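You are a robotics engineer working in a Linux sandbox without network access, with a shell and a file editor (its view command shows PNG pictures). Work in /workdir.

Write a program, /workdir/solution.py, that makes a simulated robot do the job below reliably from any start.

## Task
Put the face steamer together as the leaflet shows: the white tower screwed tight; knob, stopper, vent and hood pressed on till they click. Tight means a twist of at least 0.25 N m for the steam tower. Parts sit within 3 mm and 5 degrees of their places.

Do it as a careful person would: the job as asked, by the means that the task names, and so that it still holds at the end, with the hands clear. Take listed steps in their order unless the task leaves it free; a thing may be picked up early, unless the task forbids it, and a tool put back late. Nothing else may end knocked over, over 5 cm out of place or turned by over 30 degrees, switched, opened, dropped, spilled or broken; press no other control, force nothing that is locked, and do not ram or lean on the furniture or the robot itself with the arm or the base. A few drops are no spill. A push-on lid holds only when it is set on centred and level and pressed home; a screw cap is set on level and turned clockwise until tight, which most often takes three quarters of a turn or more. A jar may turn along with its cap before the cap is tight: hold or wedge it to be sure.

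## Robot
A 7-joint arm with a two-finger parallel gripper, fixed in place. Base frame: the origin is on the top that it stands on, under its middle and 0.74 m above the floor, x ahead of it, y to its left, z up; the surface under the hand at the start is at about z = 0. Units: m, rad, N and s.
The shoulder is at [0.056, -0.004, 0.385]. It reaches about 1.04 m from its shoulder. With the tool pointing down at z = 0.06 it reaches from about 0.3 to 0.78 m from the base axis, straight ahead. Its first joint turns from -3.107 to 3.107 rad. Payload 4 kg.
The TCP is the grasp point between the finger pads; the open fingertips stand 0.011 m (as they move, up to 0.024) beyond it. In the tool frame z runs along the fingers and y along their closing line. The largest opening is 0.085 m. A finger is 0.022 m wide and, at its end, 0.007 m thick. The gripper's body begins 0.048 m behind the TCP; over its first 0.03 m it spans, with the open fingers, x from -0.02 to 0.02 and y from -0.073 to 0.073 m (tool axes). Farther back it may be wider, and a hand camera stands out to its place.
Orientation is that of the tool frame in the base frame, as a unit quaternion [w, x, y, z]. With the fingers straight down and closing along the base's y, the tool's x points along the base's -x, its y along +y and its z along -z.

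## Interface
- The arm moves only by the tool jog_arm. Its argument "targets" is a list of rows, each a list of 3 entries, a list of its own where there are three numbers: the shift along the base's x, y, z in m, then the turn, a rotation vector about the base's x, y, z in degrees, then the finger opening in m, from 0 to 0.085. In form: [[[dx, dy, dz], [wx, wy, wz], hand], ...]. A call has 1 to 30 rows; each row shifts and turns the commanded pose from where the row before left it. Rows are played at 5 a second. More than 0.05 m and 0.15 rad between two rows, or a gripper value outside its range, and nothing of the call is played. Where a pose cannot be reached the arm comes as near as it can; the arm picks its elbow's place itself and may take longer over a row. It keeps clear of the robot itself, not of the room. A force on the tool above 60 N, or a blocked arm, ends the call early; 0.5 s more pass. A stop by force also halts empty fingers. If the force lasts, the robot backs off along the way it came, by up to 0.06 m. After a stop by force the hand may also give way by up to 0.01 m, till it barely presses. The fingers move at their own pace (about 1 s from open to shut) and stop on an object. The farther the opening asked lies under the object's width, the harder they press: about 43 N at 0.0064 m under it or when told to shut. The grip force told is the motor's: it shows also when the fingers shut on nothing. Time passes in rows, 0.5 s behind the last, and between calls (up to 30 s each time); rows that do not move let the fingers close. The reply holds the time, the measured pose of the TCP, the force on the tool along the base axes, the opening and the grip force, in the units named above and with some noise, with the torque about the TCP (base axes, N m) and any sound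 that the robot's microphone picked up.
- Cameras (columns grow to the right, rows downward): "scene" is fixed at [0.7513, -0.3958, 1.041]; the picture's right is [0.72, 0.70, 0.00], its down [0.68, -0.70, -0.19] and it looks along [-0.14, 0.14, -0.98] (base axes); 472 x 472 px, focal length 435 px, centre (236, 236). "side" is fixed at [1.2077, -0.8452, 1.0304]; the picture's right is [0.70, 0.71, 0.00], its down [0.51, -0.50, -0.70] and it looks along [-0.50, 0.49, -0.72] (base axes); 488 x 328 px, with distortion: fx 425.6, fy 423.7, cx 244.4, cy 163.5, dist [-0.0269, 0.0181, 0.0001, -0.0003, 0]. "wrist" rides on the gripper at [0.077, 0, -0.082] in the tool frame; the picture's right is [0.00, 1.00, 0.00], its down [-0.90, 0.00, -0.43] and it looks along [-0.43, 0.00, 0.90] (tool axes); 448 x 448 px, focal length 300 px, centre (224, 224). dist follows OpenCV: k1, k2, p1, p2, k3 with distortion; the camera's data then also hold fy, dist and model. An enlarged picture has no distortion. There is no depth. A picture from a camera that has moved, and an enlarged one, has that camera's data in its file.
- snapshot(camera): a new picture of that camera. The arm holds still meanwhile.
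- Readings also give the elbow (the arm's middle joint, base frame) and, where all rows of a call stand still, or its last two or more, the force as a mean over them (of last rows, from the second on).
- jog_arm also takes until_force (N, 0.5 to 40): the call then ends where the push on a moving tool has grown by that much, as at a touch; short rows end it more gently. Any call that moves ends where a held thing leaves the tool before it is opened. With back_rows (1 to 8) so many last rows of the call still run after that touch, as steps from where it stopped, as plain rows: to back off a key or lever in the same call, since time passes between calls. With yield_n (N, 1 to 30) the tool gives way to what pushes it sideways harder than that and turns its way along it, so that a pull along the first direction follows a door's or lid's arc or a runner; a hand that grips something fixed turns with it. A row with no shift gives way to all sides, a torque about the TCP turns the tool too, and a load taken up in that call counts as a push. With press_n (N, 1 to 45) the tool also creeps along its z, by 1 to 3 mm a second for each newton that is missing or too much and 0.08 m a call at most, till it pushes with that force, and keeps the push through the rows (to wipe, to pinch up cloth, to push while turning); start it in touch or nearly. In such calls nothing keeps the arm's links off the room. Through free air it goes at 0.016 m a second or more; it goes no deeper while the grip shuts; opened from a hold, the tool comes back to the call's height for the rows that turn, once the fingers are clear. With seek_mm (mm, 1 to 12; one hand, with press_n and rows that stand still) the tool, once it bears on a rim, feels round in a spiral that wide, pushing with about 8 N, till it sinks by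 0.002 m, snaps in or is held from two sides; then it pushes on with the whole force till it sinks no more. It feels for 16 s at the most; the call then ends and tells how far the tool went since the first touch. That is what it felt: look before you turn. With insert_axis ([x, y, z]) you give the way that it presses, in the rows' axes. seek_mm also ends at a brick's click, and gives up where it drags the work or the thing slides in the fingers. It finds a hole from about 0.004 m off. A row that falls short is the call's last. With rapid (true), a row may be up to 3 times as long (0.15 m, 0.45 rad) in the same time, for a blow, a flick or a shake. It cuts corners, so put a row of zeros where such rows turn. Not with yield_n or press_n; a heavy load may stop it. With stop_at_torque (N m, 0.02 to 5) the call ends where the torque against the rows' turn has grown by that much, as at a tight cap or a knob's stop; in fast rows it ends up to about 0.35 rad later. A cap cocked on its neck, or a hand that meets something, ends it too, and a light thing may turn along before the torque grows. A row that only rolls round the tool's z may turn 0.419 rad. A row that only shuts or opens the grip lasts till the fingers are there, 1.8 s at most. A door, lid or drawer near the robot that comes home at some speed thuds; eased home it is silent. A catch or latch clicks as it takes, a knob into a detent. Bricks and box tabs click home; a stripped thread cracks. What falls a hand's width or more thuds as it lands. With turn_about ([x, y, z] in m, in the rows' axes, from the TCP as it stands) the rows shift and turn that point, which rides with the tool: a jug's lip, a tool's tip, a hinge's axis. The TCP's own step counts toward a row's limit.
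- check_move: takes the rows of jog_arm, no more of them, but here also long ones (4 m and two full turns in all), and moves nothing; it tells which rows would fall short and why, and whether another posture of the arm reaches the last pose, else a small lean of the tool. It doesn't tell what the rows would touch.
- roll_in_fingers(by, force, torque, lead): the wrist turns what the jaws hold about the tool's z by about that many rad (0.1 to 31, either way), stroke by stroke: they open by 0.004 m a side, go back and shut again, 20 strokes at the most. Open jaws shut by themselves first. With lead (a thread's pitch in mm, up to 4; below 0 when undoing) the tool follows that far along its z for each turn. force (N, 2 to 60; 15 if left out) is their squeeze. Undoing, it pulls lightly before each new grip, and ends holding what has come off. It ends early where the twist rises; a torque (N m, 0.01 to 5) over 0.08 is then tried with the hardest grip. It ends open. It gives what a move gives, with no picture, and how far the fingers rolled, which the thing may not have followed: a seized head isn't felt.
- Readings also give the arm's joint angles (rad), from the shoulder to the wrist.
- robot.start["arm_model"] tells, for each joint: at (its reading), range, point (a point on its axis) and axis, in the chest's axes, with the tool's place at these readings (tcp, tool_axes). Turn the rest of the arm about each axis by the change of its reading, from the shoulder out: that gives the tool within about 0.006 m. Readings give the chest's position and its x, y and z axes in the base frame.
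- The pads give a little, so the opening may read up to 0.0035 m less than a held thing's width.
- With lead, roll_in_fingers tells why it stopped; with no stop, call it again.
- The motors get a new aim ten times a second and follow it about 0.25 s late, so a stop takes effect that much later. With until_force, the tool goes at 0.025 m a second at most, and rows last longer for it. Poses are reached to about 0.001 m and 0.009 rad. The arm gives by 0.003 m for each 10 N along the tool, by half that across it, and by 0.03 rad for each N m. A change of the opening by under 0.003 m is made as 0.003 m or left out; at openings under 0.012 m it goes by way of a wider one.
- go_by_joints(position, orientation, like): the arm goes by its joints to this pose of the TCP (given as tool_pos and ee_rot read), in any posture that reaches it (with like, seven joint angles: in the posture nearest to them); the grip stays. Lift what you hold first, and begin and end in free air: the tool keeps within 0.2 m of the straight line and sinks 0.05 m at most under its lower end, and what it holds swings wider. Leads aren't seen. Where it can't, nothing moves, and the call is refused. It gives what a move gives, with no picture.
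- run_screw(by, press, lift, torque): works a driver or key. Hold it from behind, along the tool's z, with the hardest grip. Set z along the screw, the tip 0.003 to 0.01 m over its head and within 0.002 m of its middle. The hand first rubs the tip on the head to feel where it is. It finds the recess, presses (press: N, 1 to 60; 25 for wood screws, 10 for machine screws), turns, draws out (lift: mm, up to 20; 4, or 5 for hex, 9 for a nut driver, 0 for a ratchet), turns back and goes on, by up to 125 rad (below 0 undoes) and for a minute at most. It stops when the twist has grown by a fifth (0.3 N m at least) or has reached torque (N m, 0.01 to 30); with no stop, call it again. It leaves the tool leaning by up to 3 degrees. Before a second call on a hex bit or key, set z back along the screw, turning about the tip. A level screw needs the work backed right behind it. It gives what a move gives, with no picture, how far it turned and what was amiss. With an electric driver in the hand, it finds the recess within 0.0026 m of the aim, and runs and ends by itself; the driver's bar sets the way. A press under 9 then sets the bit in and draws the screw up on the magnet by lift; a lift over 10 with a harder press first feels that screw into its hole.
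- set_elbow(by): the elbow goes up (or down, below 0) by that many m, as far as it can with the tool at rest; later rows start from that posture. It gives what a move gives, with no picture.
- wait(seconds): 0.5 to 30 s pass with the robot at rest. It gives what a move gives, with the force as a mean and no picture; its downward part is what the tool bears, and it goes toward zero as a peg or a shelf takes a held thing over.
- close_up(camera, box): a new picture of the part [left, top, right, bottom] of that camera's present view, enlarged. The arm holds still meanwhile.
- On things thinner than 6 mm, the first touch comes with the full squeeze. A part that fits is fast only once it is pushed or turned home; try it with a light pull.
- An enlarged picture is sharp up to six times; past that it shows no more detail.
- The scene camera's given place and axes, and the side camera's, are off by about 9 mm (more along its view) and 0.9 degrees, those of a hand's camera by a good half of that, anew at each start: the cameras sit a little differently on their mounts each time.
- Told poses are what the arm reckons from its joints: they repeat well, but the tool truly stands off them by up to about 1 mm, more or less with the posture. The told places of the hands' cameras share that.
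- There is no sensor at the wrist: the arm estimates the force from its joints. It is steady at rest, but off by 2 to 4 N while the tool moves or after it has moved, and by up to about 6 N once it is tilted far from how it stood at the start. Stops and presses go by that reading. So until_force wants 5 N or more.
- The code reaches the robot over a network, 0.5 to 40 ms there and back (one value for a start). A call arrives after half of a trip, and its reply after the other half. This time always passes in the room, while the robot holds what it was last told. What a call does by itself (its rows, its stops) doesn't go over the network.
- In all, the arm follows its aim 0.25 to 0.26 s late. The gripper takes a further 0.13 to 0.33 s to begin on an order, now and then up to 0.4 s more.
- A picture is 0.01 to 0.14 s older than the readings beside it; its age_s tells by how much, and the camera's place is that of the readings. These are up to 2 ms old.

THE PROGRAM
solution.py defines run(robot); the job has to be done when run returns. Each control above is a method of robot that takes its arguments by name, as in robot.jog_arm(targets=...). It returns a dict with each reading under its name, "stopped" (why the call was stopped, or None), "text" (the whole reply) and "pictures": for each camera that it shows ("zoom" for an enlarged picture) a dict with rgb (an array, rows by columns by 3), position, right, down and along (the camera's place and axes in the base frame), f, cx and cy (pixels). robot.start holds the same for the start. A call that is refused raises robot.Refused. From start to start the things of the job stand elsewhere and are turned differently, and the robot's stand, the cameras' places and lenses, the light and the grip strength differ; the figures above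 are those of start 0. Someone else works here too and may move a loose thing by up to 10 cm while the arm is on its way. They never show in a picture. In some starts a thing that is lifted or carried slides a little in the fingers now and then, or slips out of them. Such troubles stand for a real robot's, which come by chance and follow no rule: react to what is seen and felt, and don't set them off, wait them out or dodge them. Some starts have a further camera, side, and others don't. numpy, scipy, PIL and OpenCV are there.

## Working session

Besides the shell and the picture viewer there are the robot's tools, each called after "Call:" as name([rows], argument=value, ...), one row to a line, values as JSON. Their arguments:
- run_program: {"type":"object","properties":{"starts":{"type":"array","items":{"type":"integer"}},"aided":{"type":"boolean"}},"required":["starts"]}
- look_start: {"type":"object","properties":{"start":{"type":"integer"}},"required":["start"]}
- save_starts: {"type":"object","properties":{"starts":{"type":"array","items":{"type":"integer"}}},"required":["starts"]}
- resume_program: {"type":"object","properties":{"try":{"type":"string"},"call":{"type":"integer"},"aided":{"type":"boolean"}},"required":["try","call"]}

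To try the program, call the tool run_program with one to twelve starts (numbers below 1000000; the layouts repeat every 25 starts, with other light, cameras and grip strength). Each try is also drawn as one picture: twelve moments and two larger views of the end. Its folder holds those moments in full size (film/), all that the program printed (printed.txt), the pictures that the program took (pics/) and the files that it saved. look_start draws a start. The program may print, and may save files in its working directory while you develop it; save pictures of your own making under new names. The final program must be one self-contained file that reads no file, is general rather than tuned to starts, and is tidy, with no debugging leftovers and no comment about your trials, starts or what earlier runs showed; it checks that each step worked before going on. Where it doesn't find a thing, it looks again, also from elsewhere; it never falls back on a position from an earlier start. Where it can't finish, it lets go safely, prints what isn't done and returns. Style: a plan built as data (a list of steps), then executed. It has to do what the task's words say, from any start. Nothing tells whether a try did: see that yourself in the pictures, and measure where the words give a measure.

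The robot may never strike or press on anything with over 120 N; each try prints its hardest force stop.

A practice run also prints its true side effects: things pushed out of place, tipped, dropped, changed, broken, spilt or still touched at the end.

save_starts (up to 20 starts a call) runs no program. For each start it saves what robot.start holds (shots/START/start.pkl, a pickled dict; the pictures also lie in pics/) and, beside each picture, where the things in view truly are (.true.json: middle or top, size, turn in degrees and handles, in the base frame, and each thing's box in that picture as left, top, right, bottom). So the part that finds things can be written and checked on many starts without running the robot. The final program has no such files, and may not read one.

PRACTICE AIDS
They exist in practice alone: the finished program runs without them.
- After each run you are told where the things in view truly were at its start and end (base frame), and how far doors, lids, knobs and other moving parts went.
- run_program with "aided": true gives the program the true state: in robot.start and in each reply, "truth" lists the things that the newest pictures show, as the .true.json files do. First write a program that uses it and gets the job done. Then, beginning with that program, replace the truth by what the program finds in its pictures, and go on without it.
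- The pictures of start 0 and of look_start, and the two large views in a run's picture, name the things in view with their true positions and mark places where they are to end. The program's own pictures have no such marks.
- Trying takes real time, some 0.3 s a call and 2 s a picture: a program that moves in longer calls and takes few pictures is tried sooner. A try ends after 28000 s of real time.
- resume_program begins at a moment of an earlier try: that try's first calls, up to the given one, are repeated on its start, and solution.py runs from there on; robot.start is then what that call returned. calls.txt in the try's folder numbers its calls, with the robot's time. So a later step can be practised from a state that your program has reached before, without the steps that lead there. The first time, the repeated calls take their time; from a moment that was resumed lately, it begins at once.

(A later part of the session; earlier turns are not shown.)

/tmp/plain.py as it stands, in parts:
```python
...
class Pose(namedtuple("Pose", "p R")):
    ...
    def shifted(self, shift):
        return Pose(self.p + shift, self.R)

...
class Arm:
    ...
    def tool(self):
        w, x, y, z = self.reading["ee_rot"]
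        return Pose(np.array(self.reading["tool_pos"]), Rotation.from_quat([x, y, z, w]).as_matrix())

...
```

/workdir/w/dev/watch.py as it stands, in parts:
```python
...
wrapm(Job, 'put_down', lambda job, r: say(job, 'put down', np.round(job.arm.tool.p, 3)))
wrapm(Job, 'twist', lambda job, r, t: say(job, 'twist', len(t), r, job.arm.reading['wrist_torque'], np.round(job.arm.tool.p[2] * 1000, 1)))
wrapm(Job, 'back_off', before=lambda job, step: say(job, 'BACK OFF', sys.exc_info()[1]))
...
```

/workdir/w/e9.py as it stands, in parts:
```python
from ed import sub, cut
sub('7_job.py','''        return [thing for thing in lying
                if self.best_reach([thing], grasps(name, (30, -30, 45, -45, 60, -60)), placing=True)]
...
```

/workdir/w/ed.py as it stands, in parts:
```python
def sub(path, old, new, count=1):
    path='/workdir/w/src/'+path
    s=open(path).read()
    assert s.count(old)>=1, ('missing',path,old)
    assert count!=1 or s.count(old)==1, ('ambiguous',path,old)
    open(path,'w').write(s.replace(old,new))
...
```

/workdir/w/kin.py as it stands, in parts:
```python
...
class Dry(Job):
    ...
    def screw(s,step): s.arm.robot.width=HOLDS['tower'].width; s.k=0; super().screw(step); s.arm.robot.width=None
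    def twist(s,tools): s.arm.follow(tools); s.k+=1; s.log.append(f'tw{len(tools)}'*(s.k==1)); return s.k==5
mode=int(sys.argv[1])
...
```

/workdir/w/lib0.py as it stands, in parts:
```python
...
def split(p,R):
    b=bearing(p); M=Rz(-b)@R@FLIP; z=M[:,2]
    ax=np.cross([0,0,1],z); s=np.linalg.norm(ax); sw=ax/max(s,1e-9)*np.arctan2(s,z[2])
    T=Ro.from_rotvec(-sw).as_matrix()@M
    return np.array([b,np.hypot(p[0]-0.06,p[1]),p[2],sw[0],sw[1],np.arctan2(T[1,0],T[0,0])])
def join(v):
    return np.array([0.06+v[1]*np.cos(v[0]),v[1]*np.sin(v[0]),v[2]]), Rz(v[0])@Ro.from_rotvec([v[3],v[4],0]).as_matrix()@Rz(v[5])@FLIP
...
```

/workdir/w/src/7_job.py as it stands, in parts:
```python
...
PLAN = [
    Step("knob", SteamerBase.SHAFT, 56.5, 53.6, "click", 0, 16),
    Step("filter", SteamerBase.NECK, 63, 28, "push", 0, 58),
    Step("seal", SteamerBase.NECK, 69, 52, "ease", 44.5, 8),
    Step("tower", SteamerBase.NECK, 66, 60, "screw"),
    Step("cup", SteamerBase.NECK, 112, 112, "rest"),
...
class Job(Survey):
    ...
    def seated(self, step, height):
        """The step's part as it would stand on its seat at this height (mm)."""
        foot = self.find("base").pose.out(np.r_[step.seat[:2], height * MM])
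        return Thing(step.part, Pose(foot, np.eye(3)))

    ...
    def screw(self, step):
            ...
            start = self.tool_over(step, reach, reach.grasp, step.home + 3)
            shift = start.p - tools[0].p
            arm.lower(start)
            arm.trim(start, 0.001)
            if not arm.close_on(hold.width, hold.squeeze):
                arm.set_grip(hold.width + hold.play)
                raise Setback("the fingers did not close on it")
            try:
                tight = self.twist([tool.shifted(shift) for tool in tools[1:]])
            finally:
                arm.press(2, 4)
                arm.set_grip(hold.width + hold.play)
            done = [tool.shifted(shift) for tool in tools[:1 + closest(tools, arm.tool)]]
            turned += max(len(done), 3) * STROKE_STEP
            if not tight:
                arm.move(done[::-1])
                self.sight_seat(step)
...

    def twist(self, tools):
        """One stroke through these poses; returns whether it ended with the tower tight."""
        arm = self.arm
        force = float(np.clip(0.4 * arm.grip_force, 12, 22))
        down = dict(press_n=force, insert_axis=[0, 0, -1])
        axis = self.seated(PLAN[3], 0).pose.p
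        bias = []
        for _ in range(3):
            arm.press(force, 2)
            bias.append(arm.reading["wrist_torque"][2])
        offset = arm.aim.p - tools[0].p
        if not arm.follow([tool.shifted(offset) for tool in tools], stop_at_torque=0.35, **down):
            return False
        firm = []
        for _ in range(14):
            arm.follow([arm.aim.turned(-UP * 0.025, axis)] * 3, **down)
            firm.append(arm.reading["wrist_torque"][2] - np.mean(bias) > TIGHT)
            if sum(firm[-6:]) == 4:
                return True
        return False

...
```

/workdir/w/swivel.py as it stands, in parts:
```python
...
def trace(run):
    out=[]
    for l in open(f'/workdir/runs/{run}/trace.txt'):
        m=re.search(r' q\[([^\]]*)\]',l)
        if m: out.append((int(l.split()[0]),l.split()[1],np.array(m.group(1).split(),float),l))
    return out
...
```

View /tmp/m.png

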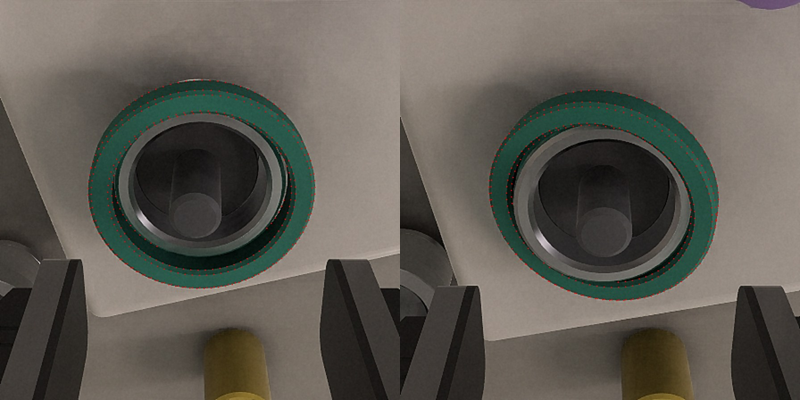

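```bash
cd /workdir; cat > /tmp/ease.py <<'E'
import glob,re
for fn in sorted(glob.glob('runs/04[2-8]_start*/trace.txt')):
    out=[]
    for l in open(fn):
        m=re.search(r"0\.0445 \{'until_force': (\d\d)\}.*p\[([^\]]*)\] F\[([^\]]*)\]",l)
        if m:
            z=float(re.findall(r'-?\d+\.?\d*',m.group(2))[2]); F=float(m.group(3).split(',')[2])
            out.append(f"{m.group(1)}:{z:.0f}"+('s' if 'stopped' in l else ''))
    print(fn[5:16].replace('_start',' '),' '.join(out))
E
python3 /tmp/ease.py | cut -c1-150
```

```text
042 18 12:98s 19:96 19:95s 26:92 26:90 26:81
042 26 12:101 12:98 12:93 12:90 12:86s 12:81s
042 31 12:98 19:97 19:97 26:96 33:96 40:95 40:94 40:93 40:93 40:92 40:91 40:90
042 36 12:100s 19:100s 26:97 26:92 26:89 26:81
042 40 12:98s 19:96 19:95s 26:94 26:91 26:88 26:81
042 43 12:96s 12:96s 19:92 19:88 19:81
043 27 12:95 12:92 12:92s 19:87 19:81s
043 30 12:96 12:92 12:88 12:82s
043 32 12:98 19:100 26:94 26:92 26:91 33:87 33:81
043 35 12:97s 12:96s 12:96s 19:93 19:89 19:82s
043 39 12:95 12:92 12:92s 12:88 12:88s 19:82s
043 41 12:100s 19:96 19:94 19:92 19:89 19:82s
043 42 12:98 12:99s 19:96 19:95 19:94 19:94 26:92 26:90 26:81
043 44 12:96 12:94 12:91 12:88 12:87s 19:82s
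044 28 12:98s 19:97 19:96 26:94 26:91 26:88 26:82
044 30 12:95 12:92 12:88 12:82s
044 32 12:96 12:94 12:93 19:92 19:92 26:91 33:87 33:82
044 56 12:98 19:97 19:97 26:96 33:95 33:93 33:92 33:90 33:82
044 61 12:98 12:98s 19:96 19:94 19:93 26:89 26:82s
044 66 12:98s 19:96 19:96s 26:94 26:91 26:89 26:82
045 50 12:96 12:93 12:90 12:82s
045 51 12:99s 19:94 19:91 19:85 19:82s
045 52 12:98s 19:96 19:95 26:91 26:88 26:81
045 53 12:96 12:94 12:92 12:89 12:88s 12:82s
045 54 12:98s 19:96 19:95s 26:92 26:88 26:81
045 55 12:99s 19:96 19:92 19:88 19:82s
045 57 12:98 12:98 19:98 26:96 26:96 33:95 33:94 40:93 40:92 40:90 40:83
045 58 12:101s 19:97 19:96 26:96 33:94 33:91 33:89 33:82
045 59 12:98s 19:96 19:96s 26:94 26:92 26:89 26:82
045 60 12:96s 12:96s 19:91 19:86 19:82s
045 62 12:97 12:95 12:95s 19:92 19:89 19:81
045 63 12:100s 19:95 19:90 19:82s
047 24 12:100s 19:100 26:99 33:99 40:97 40:91 40:88 40:82
048 24 12:98 12:97 19:97 26:97 33:95 33:93 33:93 40:91 40:90 40:82
048 32 12:98 19:97 26:95 26:92 26:90 26:82
048 49 12:99 19:96 19:94 19:91 19:90 26:81
048 64 12:98s 19:89 19:98s 26:90 26:98s 33:89 33:98s 40:92 40:88 40:88s 40:93s 40:87 12:95 12:92 12:90s 12:90s 19:82s
```

```bash
cd /workdir/w; PYTHONPATH=. python3 - <<'E'
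from ed import sub
sub('7_job.py','tight = self.twist([tool.shifted(shift) for tool in tools[1:]])','tight = self.twist(step, [tool.shifted(shift) for tool in tools[1:]])')
sub('7_job.py','def twist(self, tools):','def twist(self, step, tools):')
sub('7_job.py','self.seated(PLAN[3], 0)','self.seated(step, 0)')
E
sed -i 's/def twist(s,tools)/def twist(s,step,tools)/' kin.py; sed -i "s/lambda job, r, t: say(job, 'twist'/lambda job, r, s, t: say(job, 'twist'/" dev/watch.py
cd ..; OMP_NUM_THREADS=1 python3 w/kin.py 0 5; python3 w/build.py; python3 w/build.py -o/tmp/plain.py; cmp solution.py /tmp/plain.py && python3 /tmp/lint.py; grep -c -i "truth\|pickle" solution.py; cp -r w/src w/src_049; cp solution.py w/plain_049.py; ls runs | sed 's/.*start//' | sort -n | uniq | tr '\n' ' '
```

```text
5 tuck 0.0 cal 6 calls 343 hops 78 157s lamp 169/165/26 sw -14..28 lim -0.18 cpu 8 towe90:1.8/30 tw24 
once: ['run']
outline {'eye'}
add {'scores'}
rest {'step'}
2158 lines; >100: 79 >110: 0 max 110
[]
0
0 1 2 3 4 5 6 7 8 9 10 11 12 13 14 15 16 17 18 19 20 21 22 23 24 25 26 27 28 29 30 31 32 33 34 35 36 37 38 39 40 41 42 43 44 49 50 51 52 53 54 55 56 57 58 59 60 61 62 63 64 66 
```

Call:
run_program(starts=[45,46,47,48,65,67,68,69,74,77])

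```text
start 45: the program ran to its end; ended at 880 s after 643 calls; force stops 0; side effects: none; picture: runs/049_start45/film.png
truly, at the start (base frame, m): steamer base middle [0.576, 0.162, 0.036], turned -135.0 degrees; scale filter middle [0.71, 0.258, 0.029], turned -169.0 degrees; teal boiler seal middle [0.688, 0.36, 0.004], turned 88.0 degrees; aroma cup middle [0.59, 0.44, 0.015], turned 83.0 degrees; lemon scent wick middle [0.523, 0.421, 0.018], turned -35.0 degrees; blue water tank middle [0.396, 0.05, 0.046], turned -44.0 degrees; timer knob middle [0.564, 0.284, 0.008], turned 114.0 degrees; steam tower middle [0.398, 0.292, 0.027], turned 83.0 degrees; purple steam vent middle [0.3, 0.119, 0.018], turned -171.0 degrees; steam hood middle [0.429, -0.099, 0.033], turned -157.0 degrees; tank stopper middle [0.333, 0.003, 0.01], turned 63.0 degrees
truly, at the end (base frame, m): steamer base middle [0.577, 0.165, 0.036], turned -137.0 degrees; scale filter middle [0.614, 0.188, 0.057], turned -171.0 degrees; teal boiler seal middle [0.614, 0.188, 0.056], turned 70.0 degrees; aroma cup middle [0.613, 0.189, 0.127], turned 53.0 degrees; lemon scent wick middle [0.613, 0.188, 0.134], turned -65.0 degrees; blue water tank middle [0.549, 0.122, 0.074], turned -44.0 degrees; timer knob middle [0.546, 0.187, 0.062], turned 157.0 degrees; steam tower middle [0.613, 0.188, 0.097], turned -168.0 degrees; purple steam vent middle [0.613, 0.188, 0.139], turned 175.0 degrees; steam hood middle [0.613, 0.188, 0.16], turned -128.0 degrees; tank stopper middle [0.549, 0.122, 0.121], turned 78.0 degrees; steamer leaflet middle [0.613, -0.181, 0.133], turned -135.0 degrees
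knob: in place
filter: in place
seal: it is no longer where it was
seal: in place
tower: it has slid in the fingers
tower: in place
cup: in place
wick: in place
tank: in place
stopper: in place
vent: in place
hood: in place

start 46: the program ran to its end; ended at 808 s after 612 calls; force stops 0; side effects: none; picture: runs/049_start46/film.png
truly, at the start (base frame, m): steamer base middle [0.536, 0.129, 0.036], turned 131.0 degrees; scale filter middle [0.343, 0.114, 0.029], turned 1.0 degrees; teal boiler seal middle [0.42, -0.068, 0.004], turned 0.0 degrees; aroma cup middle [0.355, 0.244, 0.015], turned -79.0 degrees; lemon scent wick middle [0.41, 0.089, 0.018], turned 77.0 degrees; blue water tank middle [0.766, 0.171, 0.046], turned -8.0 degrees; timer knob middle [0.838, 0.285, 0.008], turned 140.0 degrees; steam tower middle [0.191, 0.1, 0.027], turned 48.0 degrees; purple steam vent middle [0.435, 0.297, 0.018], turned 11.0 degrees; steam hood middle [0.636, 0.296, 0.033], turned -21.0 degrees; tank stopper middle [0.574, 0.399, 0.01], turned -119.0 degrees
truly, at the end (base frame, m): steamer base middle [0.536, 0.129, 0.036], turned 131.0 degrees; scale filter middle [0.557, 0.092, 0.058], turned -14.0 degrees; teal boiler seal middle [0.558, 0.092, 0.056], turned 18.0 degrees; aroma cup middle [0.557, 0.092, 0.127], turned -108.0 degrees; lemon scent wick middle [0.556, 0.092, 0.134], turned 77.0 degrees; blue water tank middle [0.494, 0.159, 0.074], turned -24.0 degrees; timer knob middle [0.559, 0.159, 0.062], turned 171.0 degrees; steam tower middle [0.557, 0.092, 0.097], turned 170.0 degrees; purple steam vent middle [0.557, 0.092, 0.139], turned -15.0 degrees; steam hood middle [0.557, 0.092, 0.16], turned -33.0 degrees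; tank stopper middle [0.494, 0.159, 0.121], turned -134.0 degrees
knob: in place
filter: in place
seal: things have been moved
seal: in place
tower: in place
cup: in place
wick: in place
tank: in place
stopper: in place
vent: the arm did not get where it should (stopped in row 4: the held thing left the tool; the commanded pose is now the measured one)
vent: in place
hood: in place

start 47: the program ran to its end; ended at 882 s after 640 calls; force stops 0; side effects: none; picture: runs/049_start47/film.png
truly, at the start (base frame, m): steamer base middle [0.492, -0.216, 0.036], turned 107.0 degrees; scale filter middle [0.37, -0.428, 0.029], turned 152.0 degrees; teal boiler seal middle [0.306, -0.237, 0.004], turned -166.0 degrees; aroma cup middle [0.336, -0.336, 0.015], turned 55.0 degrees; lemon scent wick middle [0.15, -0.452, 0.018], turned 165.0 degrees; blue water tank middle [0.481, -0.066, 0.046], turned 97.0 degrees; timer knob middle [0.818, -0.11, 0.008], turned -33.0 degrees; steam tower middle [0.217, -0.126, 0.027], turned -73.0 degrees; purple steam vent middle [0.559, -0.471, 0.018], turned 94.0 degrees; steam hood middle [0.711, -0.139, 0.033], turned -2.0 degrees; tank stopper middle [0.625, -0.359, 0.01], turned 108.0 degrees; fineness ring middle [-0.065, -0.272, 0.006], turned 0.0 degrees
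truly, at the end (base frame, m): steamer base middle [0.492, -0.216, 0.036], turned 107.0 degrees; scale filter middle [0.497, -0.258, 0.057], turned -178.0 degrees; teal boiler seal middle [0.497, -0.259, 0.056], turned -165.0 degrees; aroma cup middle [0.497, -0.259, 0.127], turned 69.0 degrees; lemon scent wick middle [0.497, -0.259, 0.134], turned -150.0 degrees; blue water tank middle [0.466, -0.172, 0.074], turned 67.0 degrees; timer knob middle [0.525, -0.198, 0.062], turned -48.0 degrees; steam tower middle [0.496, -0.259, 0.097], turned 126.0 degrees; purple steam vent middle [0.496, -0.259, 0.139], turned 94.0 degrees; steam hood middle [0.496, -0.259, 0.16], turned -17.0 degrees; tank stopper middle [0.466, -0.172, 0.121], turned 123.0 degrees; steamer leaflet middle [0.604, 0.088, 0.133], turned -4.0 degrees
knob: in place
filter: in place
seal: in place
tower: in place
cup: in place
wick: in place
tank: in place
stopper: in place
vent: in place
hood: in place

start 48: the program ran to its end; ended at 765 s after 565 calls; force stops 0; side effects: none; picture: runs/049_start48/film.png
truly, at the start (base frame, m): steamer base middle [0.349, 0.292, 0.036], turned 5.0 degrees; scale filter middle [0.324, 0.179, 0.029], turned -139.0 degrees; teal boiler seal middle [0.164, 0.245, 0.004], turned 58.0 degrees; aroma cup middle [0.086, 0.261, 0.015], turned -177.0 degrees; lemon scent wick middle [0.134, 0.341, 0.018], turned 38.0 degrees; blue water tank middle [0.563, 0.26, 0.046], turned -25.0 degrees; timer knob middle [0.673, 0.211, 0.008], turned -9.0 degrees; steam tower middle [0.311, 0.453, 0.027], turned 149.0 degrees; purple steam vent middle [0.747, 0.359, 0.018], turned -82.0 degrees; steam hood middle [0.605, 0.386, 0.033], turned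 -85.0 degrees; tank stopper middle [0.649, 0.118, 0.01], turned -13.0 degrees
truly, at the end (base frame, m): steamer base middle [0.349, 0.29, 0.036], turned 2.0 degrees; scale filter middle [0.307, 0.298, 0.057], turned -128.0 degrees; teal boiler seal middle [0.307, 0.297, 0.056], turned 8.0 degrees; aroma cup middle [0.306, 0.297, 0.127], turned 153.0 degrees; lemon scent wick middle [0.307, 0.296, 0.134], turned 9.0 degrees; blue water tank middle [0.398, 0.304, 0.074], turned -9.0 degrees; timer knob middle [0.358, 0.253, 0.062], turned 17.0 degrees; steam tower middle [0.307, 0.297, 0.097], turned -176.0 degrees; purple steam vent middle [0.307, 0.297, 0.139], turned -67.0 degrees; steam hood middle [0.307, 0.297, 0.16], turned -72.0 degrees; tank stopper middle [0.398, 0.304, 0.121], turned 32.0 degrees
knob: in place
filter: in place
seal: in place
tower: in place
cup: in place
wick: in place
tank: in place
stopper: it is no longer where it was
stopper: in place
vent: in place
hood: in place

start 65: the program ran to its end; ended at 902 s after 651 calls; force stops 0; side effects: none; picture: runs/049_start65/film.png
truly, at the start (base frame, m): steamer base middle [0.48, -0.149, 0.036], turned 174.0 degrees; scale filter middle [0.332, -0.179, 0.029], turned -45.0 degrees; teal boiler seal middle [0.21, -0.423, 0.004], turned 65.0 degrees; aroma cup middle [0.537, -0.284, 0.015], turned 16.0 degrees; lemon scent wick middle [0.323, -0.104, 0.018], turned 42.0 degrees; blue water tank middle [0.612, -0.304, 0.046], turned -77.0 degrees; timer knob middle [0.428, -0.264, 0.008], turned -115.0 degrees; steam tower middle [0.209, -0.173, 0.027], turned 40.0 degrees; purple steam vent middle [0.704, -0.239, 0.018], turned 142.0 degrees; steam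 hood middle [0.705, -0.089, 0.033], turned -120.0 degrees; tank stopper middle [0.795, -0.276, 0.01], turned -32.0 degrees; steamer leaflet middle [0.645, 0.112, 0.133], turned 0.0 degrees
truly, at the end (base frame, m): steamer base middle [0.479, -0.148, 0.036], turned 175.0 degrees; scale filter middle [0.521, -0.16, 0.057], turned -30.0 degrees; teal boiler seal middle [0.521, -0.16, 0.056], turned 110.0 degrees; aroma cup middle [0.52, -0.16, 0.127], turned 31.0 degrees; lemon scent wick middle [0.52, -0.159, 0.134], turned 38.0 degrees; blue water tank middle [0.429, -0.155, 0.074], turned -77.0 degrees; timer knob middle [0.475, -0.11, 0.062], turned -69.0 degrees; steam tower middle [0.52, -0.16, 0.097], turned 133.0 degrees; purple steam vent middle [0.52, -0.16, 0.139], turned 143.0 degrees; steam hood middle [0.52, -0.16, 0.16], turned -118.0 degrees; tank stopper middle [0.429, -0.155, 0.121], turned -47.0 degrees; steamer leaflet middle [0.645, 0.112, 0.133], turned 0.0 degrees
knob: in place
filter: in place
seal: in place
tower: the arm did not get where it should (stopped in row 2: the held thing left the tool; the commanded pose is now the measured one)
tower: in place
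cup: in place
wick: in place
tank: in place
stopper: in place
vent: in place
hood: it is no longer where it was
hood: in place

start 67: the program ran to its end; ended at 832 s after 608 calls; force stops 0; side effects: none; picture: runs/049_start67/film.png
truly, at the start (base frame, m): steamer base middle [0.487, 0.383, 0.036], turned 3.0 degrees; scale filter middle [0.448, 0.228, 0.029], turned 171.0 degrees; teal boiler seal middle [0.395, 0.125, 0.004], turned -161.0 degrees; aroma cup middle [0.386, 0.273, 0.015], turned 0.0 degrees; lemon scent wick middle [0.308, 0.192, 0.018], turned -50.0 degrees; blue water tank middle [0.619, 0.071, 0.046], turned 21.0 degrees; timer knob middle [0.863, 0.167, 0.008], turned 168.0 degrees; steam tower middle [0.533, 0.245, 0.027], turned 52.0 degrees; purple steam vent middle [0.718, 0.094, 0.018], turned -66.0 degrees; steam hood middle [0.808, 0.346, 0.033], turned 80.0 degrees; tank stopper middle [0.713, -0.009, 0.01], turned 4.0 degrees
truly, at the end (base frame, m): steamer base middle [0.487, 0.384, 0.036], turned 3.0 degrees; scale filter middle [0.445, 0.39, 0.057], turned -174.0 degrees; teal boiler seal middle [0.445, 0.39, 0.056], turned -146.0 degrees; aroma cup middle [0.444, 0.39, 0.127], turned -15.0 degrees; lemon scent wick middle [0.445, 0.389, 0.134], turned -35.0 degrees; blue water tank middle [0.537, 0.398, 0.074], turned 66.0 degrees; timer knob middle [0.497, 0.347, 0.062], turned -132.0 degrees; steam tower middle [0.444, 0.39, 0.097], turned -142.0 degrees; purple steam vent middle [0.444, 0.39, 0.139], turned -36.0 degrees; steam hood middle [0.444, 0.39, 0.16], turned 108.0 degrees; tank stopper middle [0.537, 0.398, 0.121], turned 52.0 degrees; steamer leaflet middle [0.716,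 0.56, 0.133], turned -1.0 degrees
knob: in place
filter: in place
seal: in place
tower: in place
cup: it has slipped out of the fingers
cup: it does not sit right
cup: in place
wick: in place
tank: in place
stopper: in place
vent: in place
hood: in place

start 68: the program ran to its end; ended at 831 s after 600 calls; force stops 0; side effects: none; picture: runs/049_start68/film.png
truly, at the start (base frame, m): steamer base middle [0.136, -0.422, 0.036], turned -45.0 degrees; scale filter middle [-0.007, -0.569, 0.029], turned 47.0 degrees; teal boiler seal middle [0.185, -0.199, 0.004], turned -16.0 degrees; aroma cup middle [-0.028, -0.361, 0.015], turned -125.0 degrees; lemon scent wick middle [0.031, -0.281, 0.018], turned 50.0 degrees; blue water tank middle [0.207, -0.337, 0.046], turned 31.0 degrees; timer knob middle [0.28, -0.394, 0.008], turned 36.0 degrees; steam tower middle [0.049, -0.48, 0.027], turned 67.0 degrees; purple steam vent middle [0.202, -0.707, 0.018], turned 14.0 degrees; steam hood middle [0.38, -0.567, 0.033], turned 10.0 degrees; tank stopper middle [0.163, -0.579, 0.01], turned -163.0 degrees; steamer leaflet middle [0.497, -0.345, 0.133], turned -44.0 degrees
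truly, at the end (base frame, m): steamer base middle [0.137, -0.422, 0.036], turned -45.0 degrees; scale filter middle [0.113, -0.387, 0.057], turned 61.0 degrees; teal boiler seal middle [0.113, -0.387, 0.056], turned -93.0 degrees; aroma cup middle [0.113, -0.386, 0.127], turned -110.0 degrees; lemon scent wick middle [0.112, -0.386, 0.134], turned 65.0 degrees; blue water tank middle [0.18, -0.449, 0.074], turned 17.0 degrees; timer knob middle [0.116, -0.453, 0.062], turned 21.0 degrees; steam tower middle [0.113, -0.386, 0.097], turned 128.0 degrees; purple steam vent middle [0.113, -0.386, 0.139], turned 1.0 degrees; steam hood middle [0.113, -0.386, 0.16], turned -4.0 degrees; tank stopper middle [0.18, -0.449, 0.121], turned -151.0 degrees; steamer leaflet middle [0.497, -0.345, 0.133], turned -44.0 degrees
knob: in place
filter: in place
seal: in place
tower: in place
cup: in place
wick: in place
tank: in place
stopper: in place
vent: in place
hood: in place

start 69: the program ran to its end; ended at 814 s after 604 calls; force stops 0; side effects: none; picture: runs/049_start69/film.png
truly, at the start (base frame, m): steamer base middle [0.491, -0.057, 0.036], turned -54.0 degrees; scale filter middle [0.312, -0.108, 0.029], turned -160.0 degrees; teal boiler seal middle [0.21, 0.184, 0.004], turned 108.0 degrees; aroma cup middle [0.598, 0.022, 0.015], turned -107.0 degrees; lemon scent wick middle [0.481, 0.135, 0.018], turned -162.0 degrees; blue water tank middle [0.29, -0.187, 0.046], turned 172.0 degrees; timer knob middle [0.626, -0.202, 0.008], turned 106.0 degrees; steam tower middle [0.19, 0.045, 0.027], turned 114.0 degrees; purple steam vent middle [0.593, -0.384, 0.018], turned 81.0 degrees; steam hood middle [0.433, -0.255, 0.033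], turned -3.0 degrees; tank stopper middle [0.772, -0.271, 0.01], turned -60.0 degrees; steamer leaflet middle [0.828, 0.018, 0.133], turned -44.0 degrees
truly, at the end (base frame, m): steamer base middle [0.492, -0.057, 0.036], turned -55.0 degrees; scale filter middle [0.474, -0.019, 0.057], turned -146.0 degrees; teal boiler seal middle [0.475, -0.018, 0.056], turned 56.0 degrees; aroma cup middle [0.475, -0.018, 0.127], turned -107.0 degrees; lemon scent wick middle [0.474, -0.019, 0.134], turned -176.0 degrees; blue water tank middle [0.53, -0.092, 0.074], turned -158.0 degrees; timer knob middle [0.466, -0.085, 0.062], turned 105.0 degrees; steam tower middle [0.475, -0.018, 0.097], turned 170.0 degrees; purple steam vent middle [0.475, -0.018, 0.139], turned 111.0 degrees; steam hood middle [0.475, -0.018, 0.16], turned 27.0 degrees; tank stopper middle [0.53, -0.092, 0.121], turned -60.0 degrees; steamer leaflet middle [0.828, 0.018, 0.133], turned -44.0 degrees
knob: in place
filter: in place
seal: things have been moved
seal: in place
tower: in place
cup: it is no longer where it was
cup: in place
wick: in place
tank: in place
stopper: in place
vent: in place
hood: in place

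start 74: the program ran to its end; ended at 1043 s after 704 calls; force stops 0; side effects: none; picture: runs/049_start74/film.png
truly, at the start (base frame, m): steamer base middle [0.558, -0.306, 0.036], turned 151.0 degrees; scale filter middle [0.371, -0.091, 0.029], turned 49.0 degrees; teal boiler seal middle [0.354, 0.013, 0.004], turned -170.0 degrees; aroma cup middle [0.466, -0.113, 0.015], turned -41.0 degrees; lemon scent wick middle [0.295, -0.341, 0.018], turned 16.0 degrees; blue water tank middle [0.281, -0.237, 0.046], turned 8.0 degrees; timer knob middle [0.476, -0.05, 0.008], turned -97.0 degrees; steam tower middle [0.136, -0.421, 0.027], turned -79.0 degrees; purple steam vent middle [0.755, -0.364, 0.018], turned 86.0 degrees; steam hood middle [0.82, -0.195, 0.033], turned 65.0 degrees; tank stopper middle [0.614, -0.158, 0.01], turned 102.0 degrees; steamer leaflet middle [0.649, 0.084, 0.133], turned 1.0 degrees
truly, at the end (base frame, m): steamer base middle [0.56, -0.307, 0.036], turned 150.0 degrees; scale filter middle [0.593, -0.334, 0.057], turned 33.0 degrees; teal boiler seal middle [0.592, -0.334, 0.056], turned 152.0 degrees; aroma cup middle [0.592, -0.334, 0.127], turned -71.0 degrees; lemon scent wick middle [0.592, -0.335, 0.134], turned 32.0 degrees; blue water tank middle [0.51, -0.293, 0.074], turned 24.0 degrees; timer knob middle [0.571, -0.271, 0.062], turned -38.0 degrees; steam tower middle [0.592, -0.335, 0.097], turned 161.0 degrees; purple steam vent middle [0.592, -0.335, 0.139], turned 86.0 degrees; steam hood middle [0.592, -0.335, 0.16], turned 29.0 degrees; tank stopper middle [0.51, -0.293, 0.121], turned 84.0 degrees
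knob: in place
filter: in place
seal: in place
tower: the arm did not get where it should (stopped in row 4: the held thing left the tool; the commanded pose is now the measured one)
tower: in place
cup: in place
wick: in place
tank: in place
stopper: in place
vent: in place
hood: the arm did not get where it should (stopped in row 4: the held thing left the tool; the commanded pose is now the measured one)
hood: the arm did not get where it should (stopped in row 3: the held thing left the tool; the commanded pose is now the measured one)
hood: in place

start 77: the program ran to its end; ended at 929 s after 666 calls; force stops 0; side effects: none; picture: runs/049_start77/film.png
truly, at the start (base frame, m): steamer base middle [0.405, 0.196, 0.036], turned -144.0 degrees; scale filter middle [0.418, 0.002, 0.029], turned -6.0 degrees; teal boiler seal middle [0.602, 0.093, 0.004], turned -56.0 degrees; aroma cup middle [0.583, -0.025, 0.015], turned -108.0 degrees; lemon scent wick middle [0.511, -0.061, 0.018], turned 111.0 degrees; blue water tank middle [0.696, 0.509, 0.046], turned 2.0 degrees; timer knob middle [0.526, 0.135, 0.008], turned -154.0 degrees; steam tower middle [0.334, -0.1, 0.027], turned 47.0 degrees; purple steam vent middle [0.731, 0.372, 0.018], turned 131.0 degrees; steam hood middle [0.575, 0.362, 0.033], turned 40.0 degrees; tank stopper middle [0.698, 0.292, 0.01], turned -159.0 degrees; steamer leaflet middle [0.353, 0.504, 0.133], turned 46.0 degrees
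truly, at the end (base frame, m): steamer base middle [0.406, 0.196, 0.036], turned -144.0 degrees; scale filter middle [0.444, 0.215, 0.057], turned 9.0 degrees; teal boiler seal middle [0.445, 0.215, 0.056], turned -39.0 degrees; aroma cup middle [0.444, 0.214, 0.127], turned -79.0 degrees; lemon scent wick middle [0.444, 0.214, 0.134], turned 141.0 degrees; blue water tank middle [0.372, 0.157, 0.074], turned 32.0 degrees; timer knob middle [0.377, 0.221, 0.062], turned -139.0 degrees; steam tower middle [0.444, 0.214, 0.097], turned -172.0 degrees; purple steam vent middle [0.444, 0.214, 0.139], turned 131.0 degrees; steam hood middle [0.444, 0.214, 0.16], turned 27.0 degrees; tank stopper middle [0.372, 0.157, 0.121], turned -160.0 degrees; steamer leaflet middle [0.353, 0.504, 0.133], turned 46.0 degrees
knob: in place
filter: in place
seal: in place
tower: in place
cup: it is no longer where it was
cup: in place
wick: in place
tank: in place
stopper: in place
vent: in place
hood: in place
```

```bash
cd /workdir && cmp solution.py w/plain_049.py && echo same && python3 -m py_compile solution.py && wc -l solution.py && grep -n -i -E "truth|pickle|open\(|imwrite|np\.load|np\.save" solution.py; ls runs | tail -12; ls runs/049_start74* 
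```

```text
same
2157 solution.py
048_start49
048_start64
049_start45
049_start46
049_start47
049_start48
049_start65
049_start67
049_start68
049_start69
049_start74
049_start77
calls.txt
film
film.png
pics
printed.txt
solution.py
```

View /workdir/runs/049_start74/film.png

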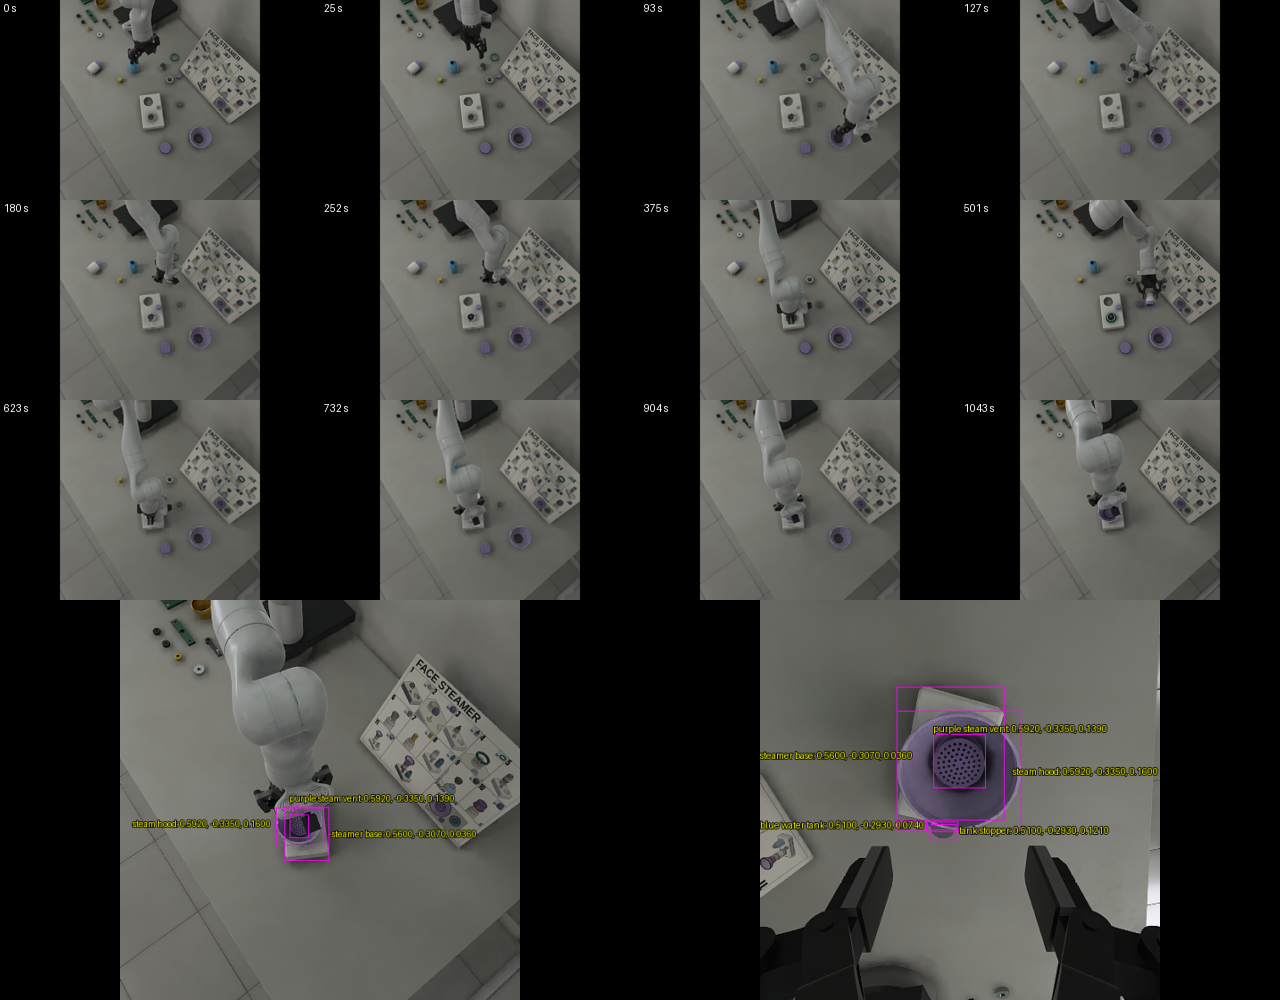

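```bash
cd /workdir && cmp solution.py runs/049_start74/solution.py && echo "same as run"; for s in 45 46 47 48 65 67 68 69 74 77; do echo "== $s"; cat runs/049_start$s/printed.txt | cut -c1-170 | tail -22; done
```

```text
same as run
== 45
knob: in place
filter: in place
seal: it is no longer where it was
seal: in place
tower: it has slid in the fingers
tower: in place
cup: in place
wick: in place
tank: in place
stopper: in place
vent: in place
hood: in place
== 46
knob: in place
filter: in place
seal: things have been moved
seal: in place
tower: in place
cup: in place
wick: in place
tank: in place
stopper: in place
vent: the arm did not get where it should (stopped in row 4: the held thing left the tool; the commanded pose is now the measured one)
vent: in place
hood: in place
== 47
knob: in place
filter: in place
seal: in place
tower: in place
cup: in place
wick: in place
tank: in place
stopper: in place
vent: in place
hood: in place
== 48
knob: in place
filter: in place
seal: in place
tower: in place
cup: in place
wick: in place
tank: in place
stopper: it is no longer where it was
stopper: in place
vent: in place
hood: in place
== 65
knob: in place
filter: in place
seal: in place
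tower: the arm did not get where it should (stopped in row 2: the held thing left the tool; the commanded pose is now the measured one)
tower: in place
cup: in place
wick: in place
tank: in place
stopper: in place
vent: in place
hood: it is no longer where it was
hood: in place
== 67
knob: in place
filter: in place
seal: in place
tower: in place
cup: it has slipped out of the fingers
cup: it does not sit right
cup: in place
wick: in place
tank: in place
stopper: in place
vent: in place
hood: in place
== 68
knob: in place
filter: in place
seal: in place
tower: in place
cup: in place
wick: in place
tank: in place
stopper: in place
vent: in place
hood: in place
== 69
knob: in place
filter: in place
seal: things have been moved
seal: in place
tower: in place
cup: it is no longer where it was
cup: in place
wick: in place
tank: in place
stopper: in place
vent: in place
hood: in place
== 74
knob: in place
filter: in place
seal: in place
tower: the arm did not get where it should (stopped in row 4: the held thing left the tool; the commanded pose is now the measured one)
tower: in place
cup: in place
wick: in place
tank: in place
stopper: in place
vent: in place
hood: the arm did not get where it should (stopped in row 4: the held thing left the tool; the commanded pose is now the measured one)
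hood: the arm did not get where it should (stopped in row 3: the held thing left the tool; the commanded pose is now the measured one)
hood: in place
== 77
knob: in place
filter: in place
seal: in place
tower: in place
cup: it is no longer where it was
cup: in place
wick: in place
tank: in place
stopper: in place
vent: in place
hood: in place
```

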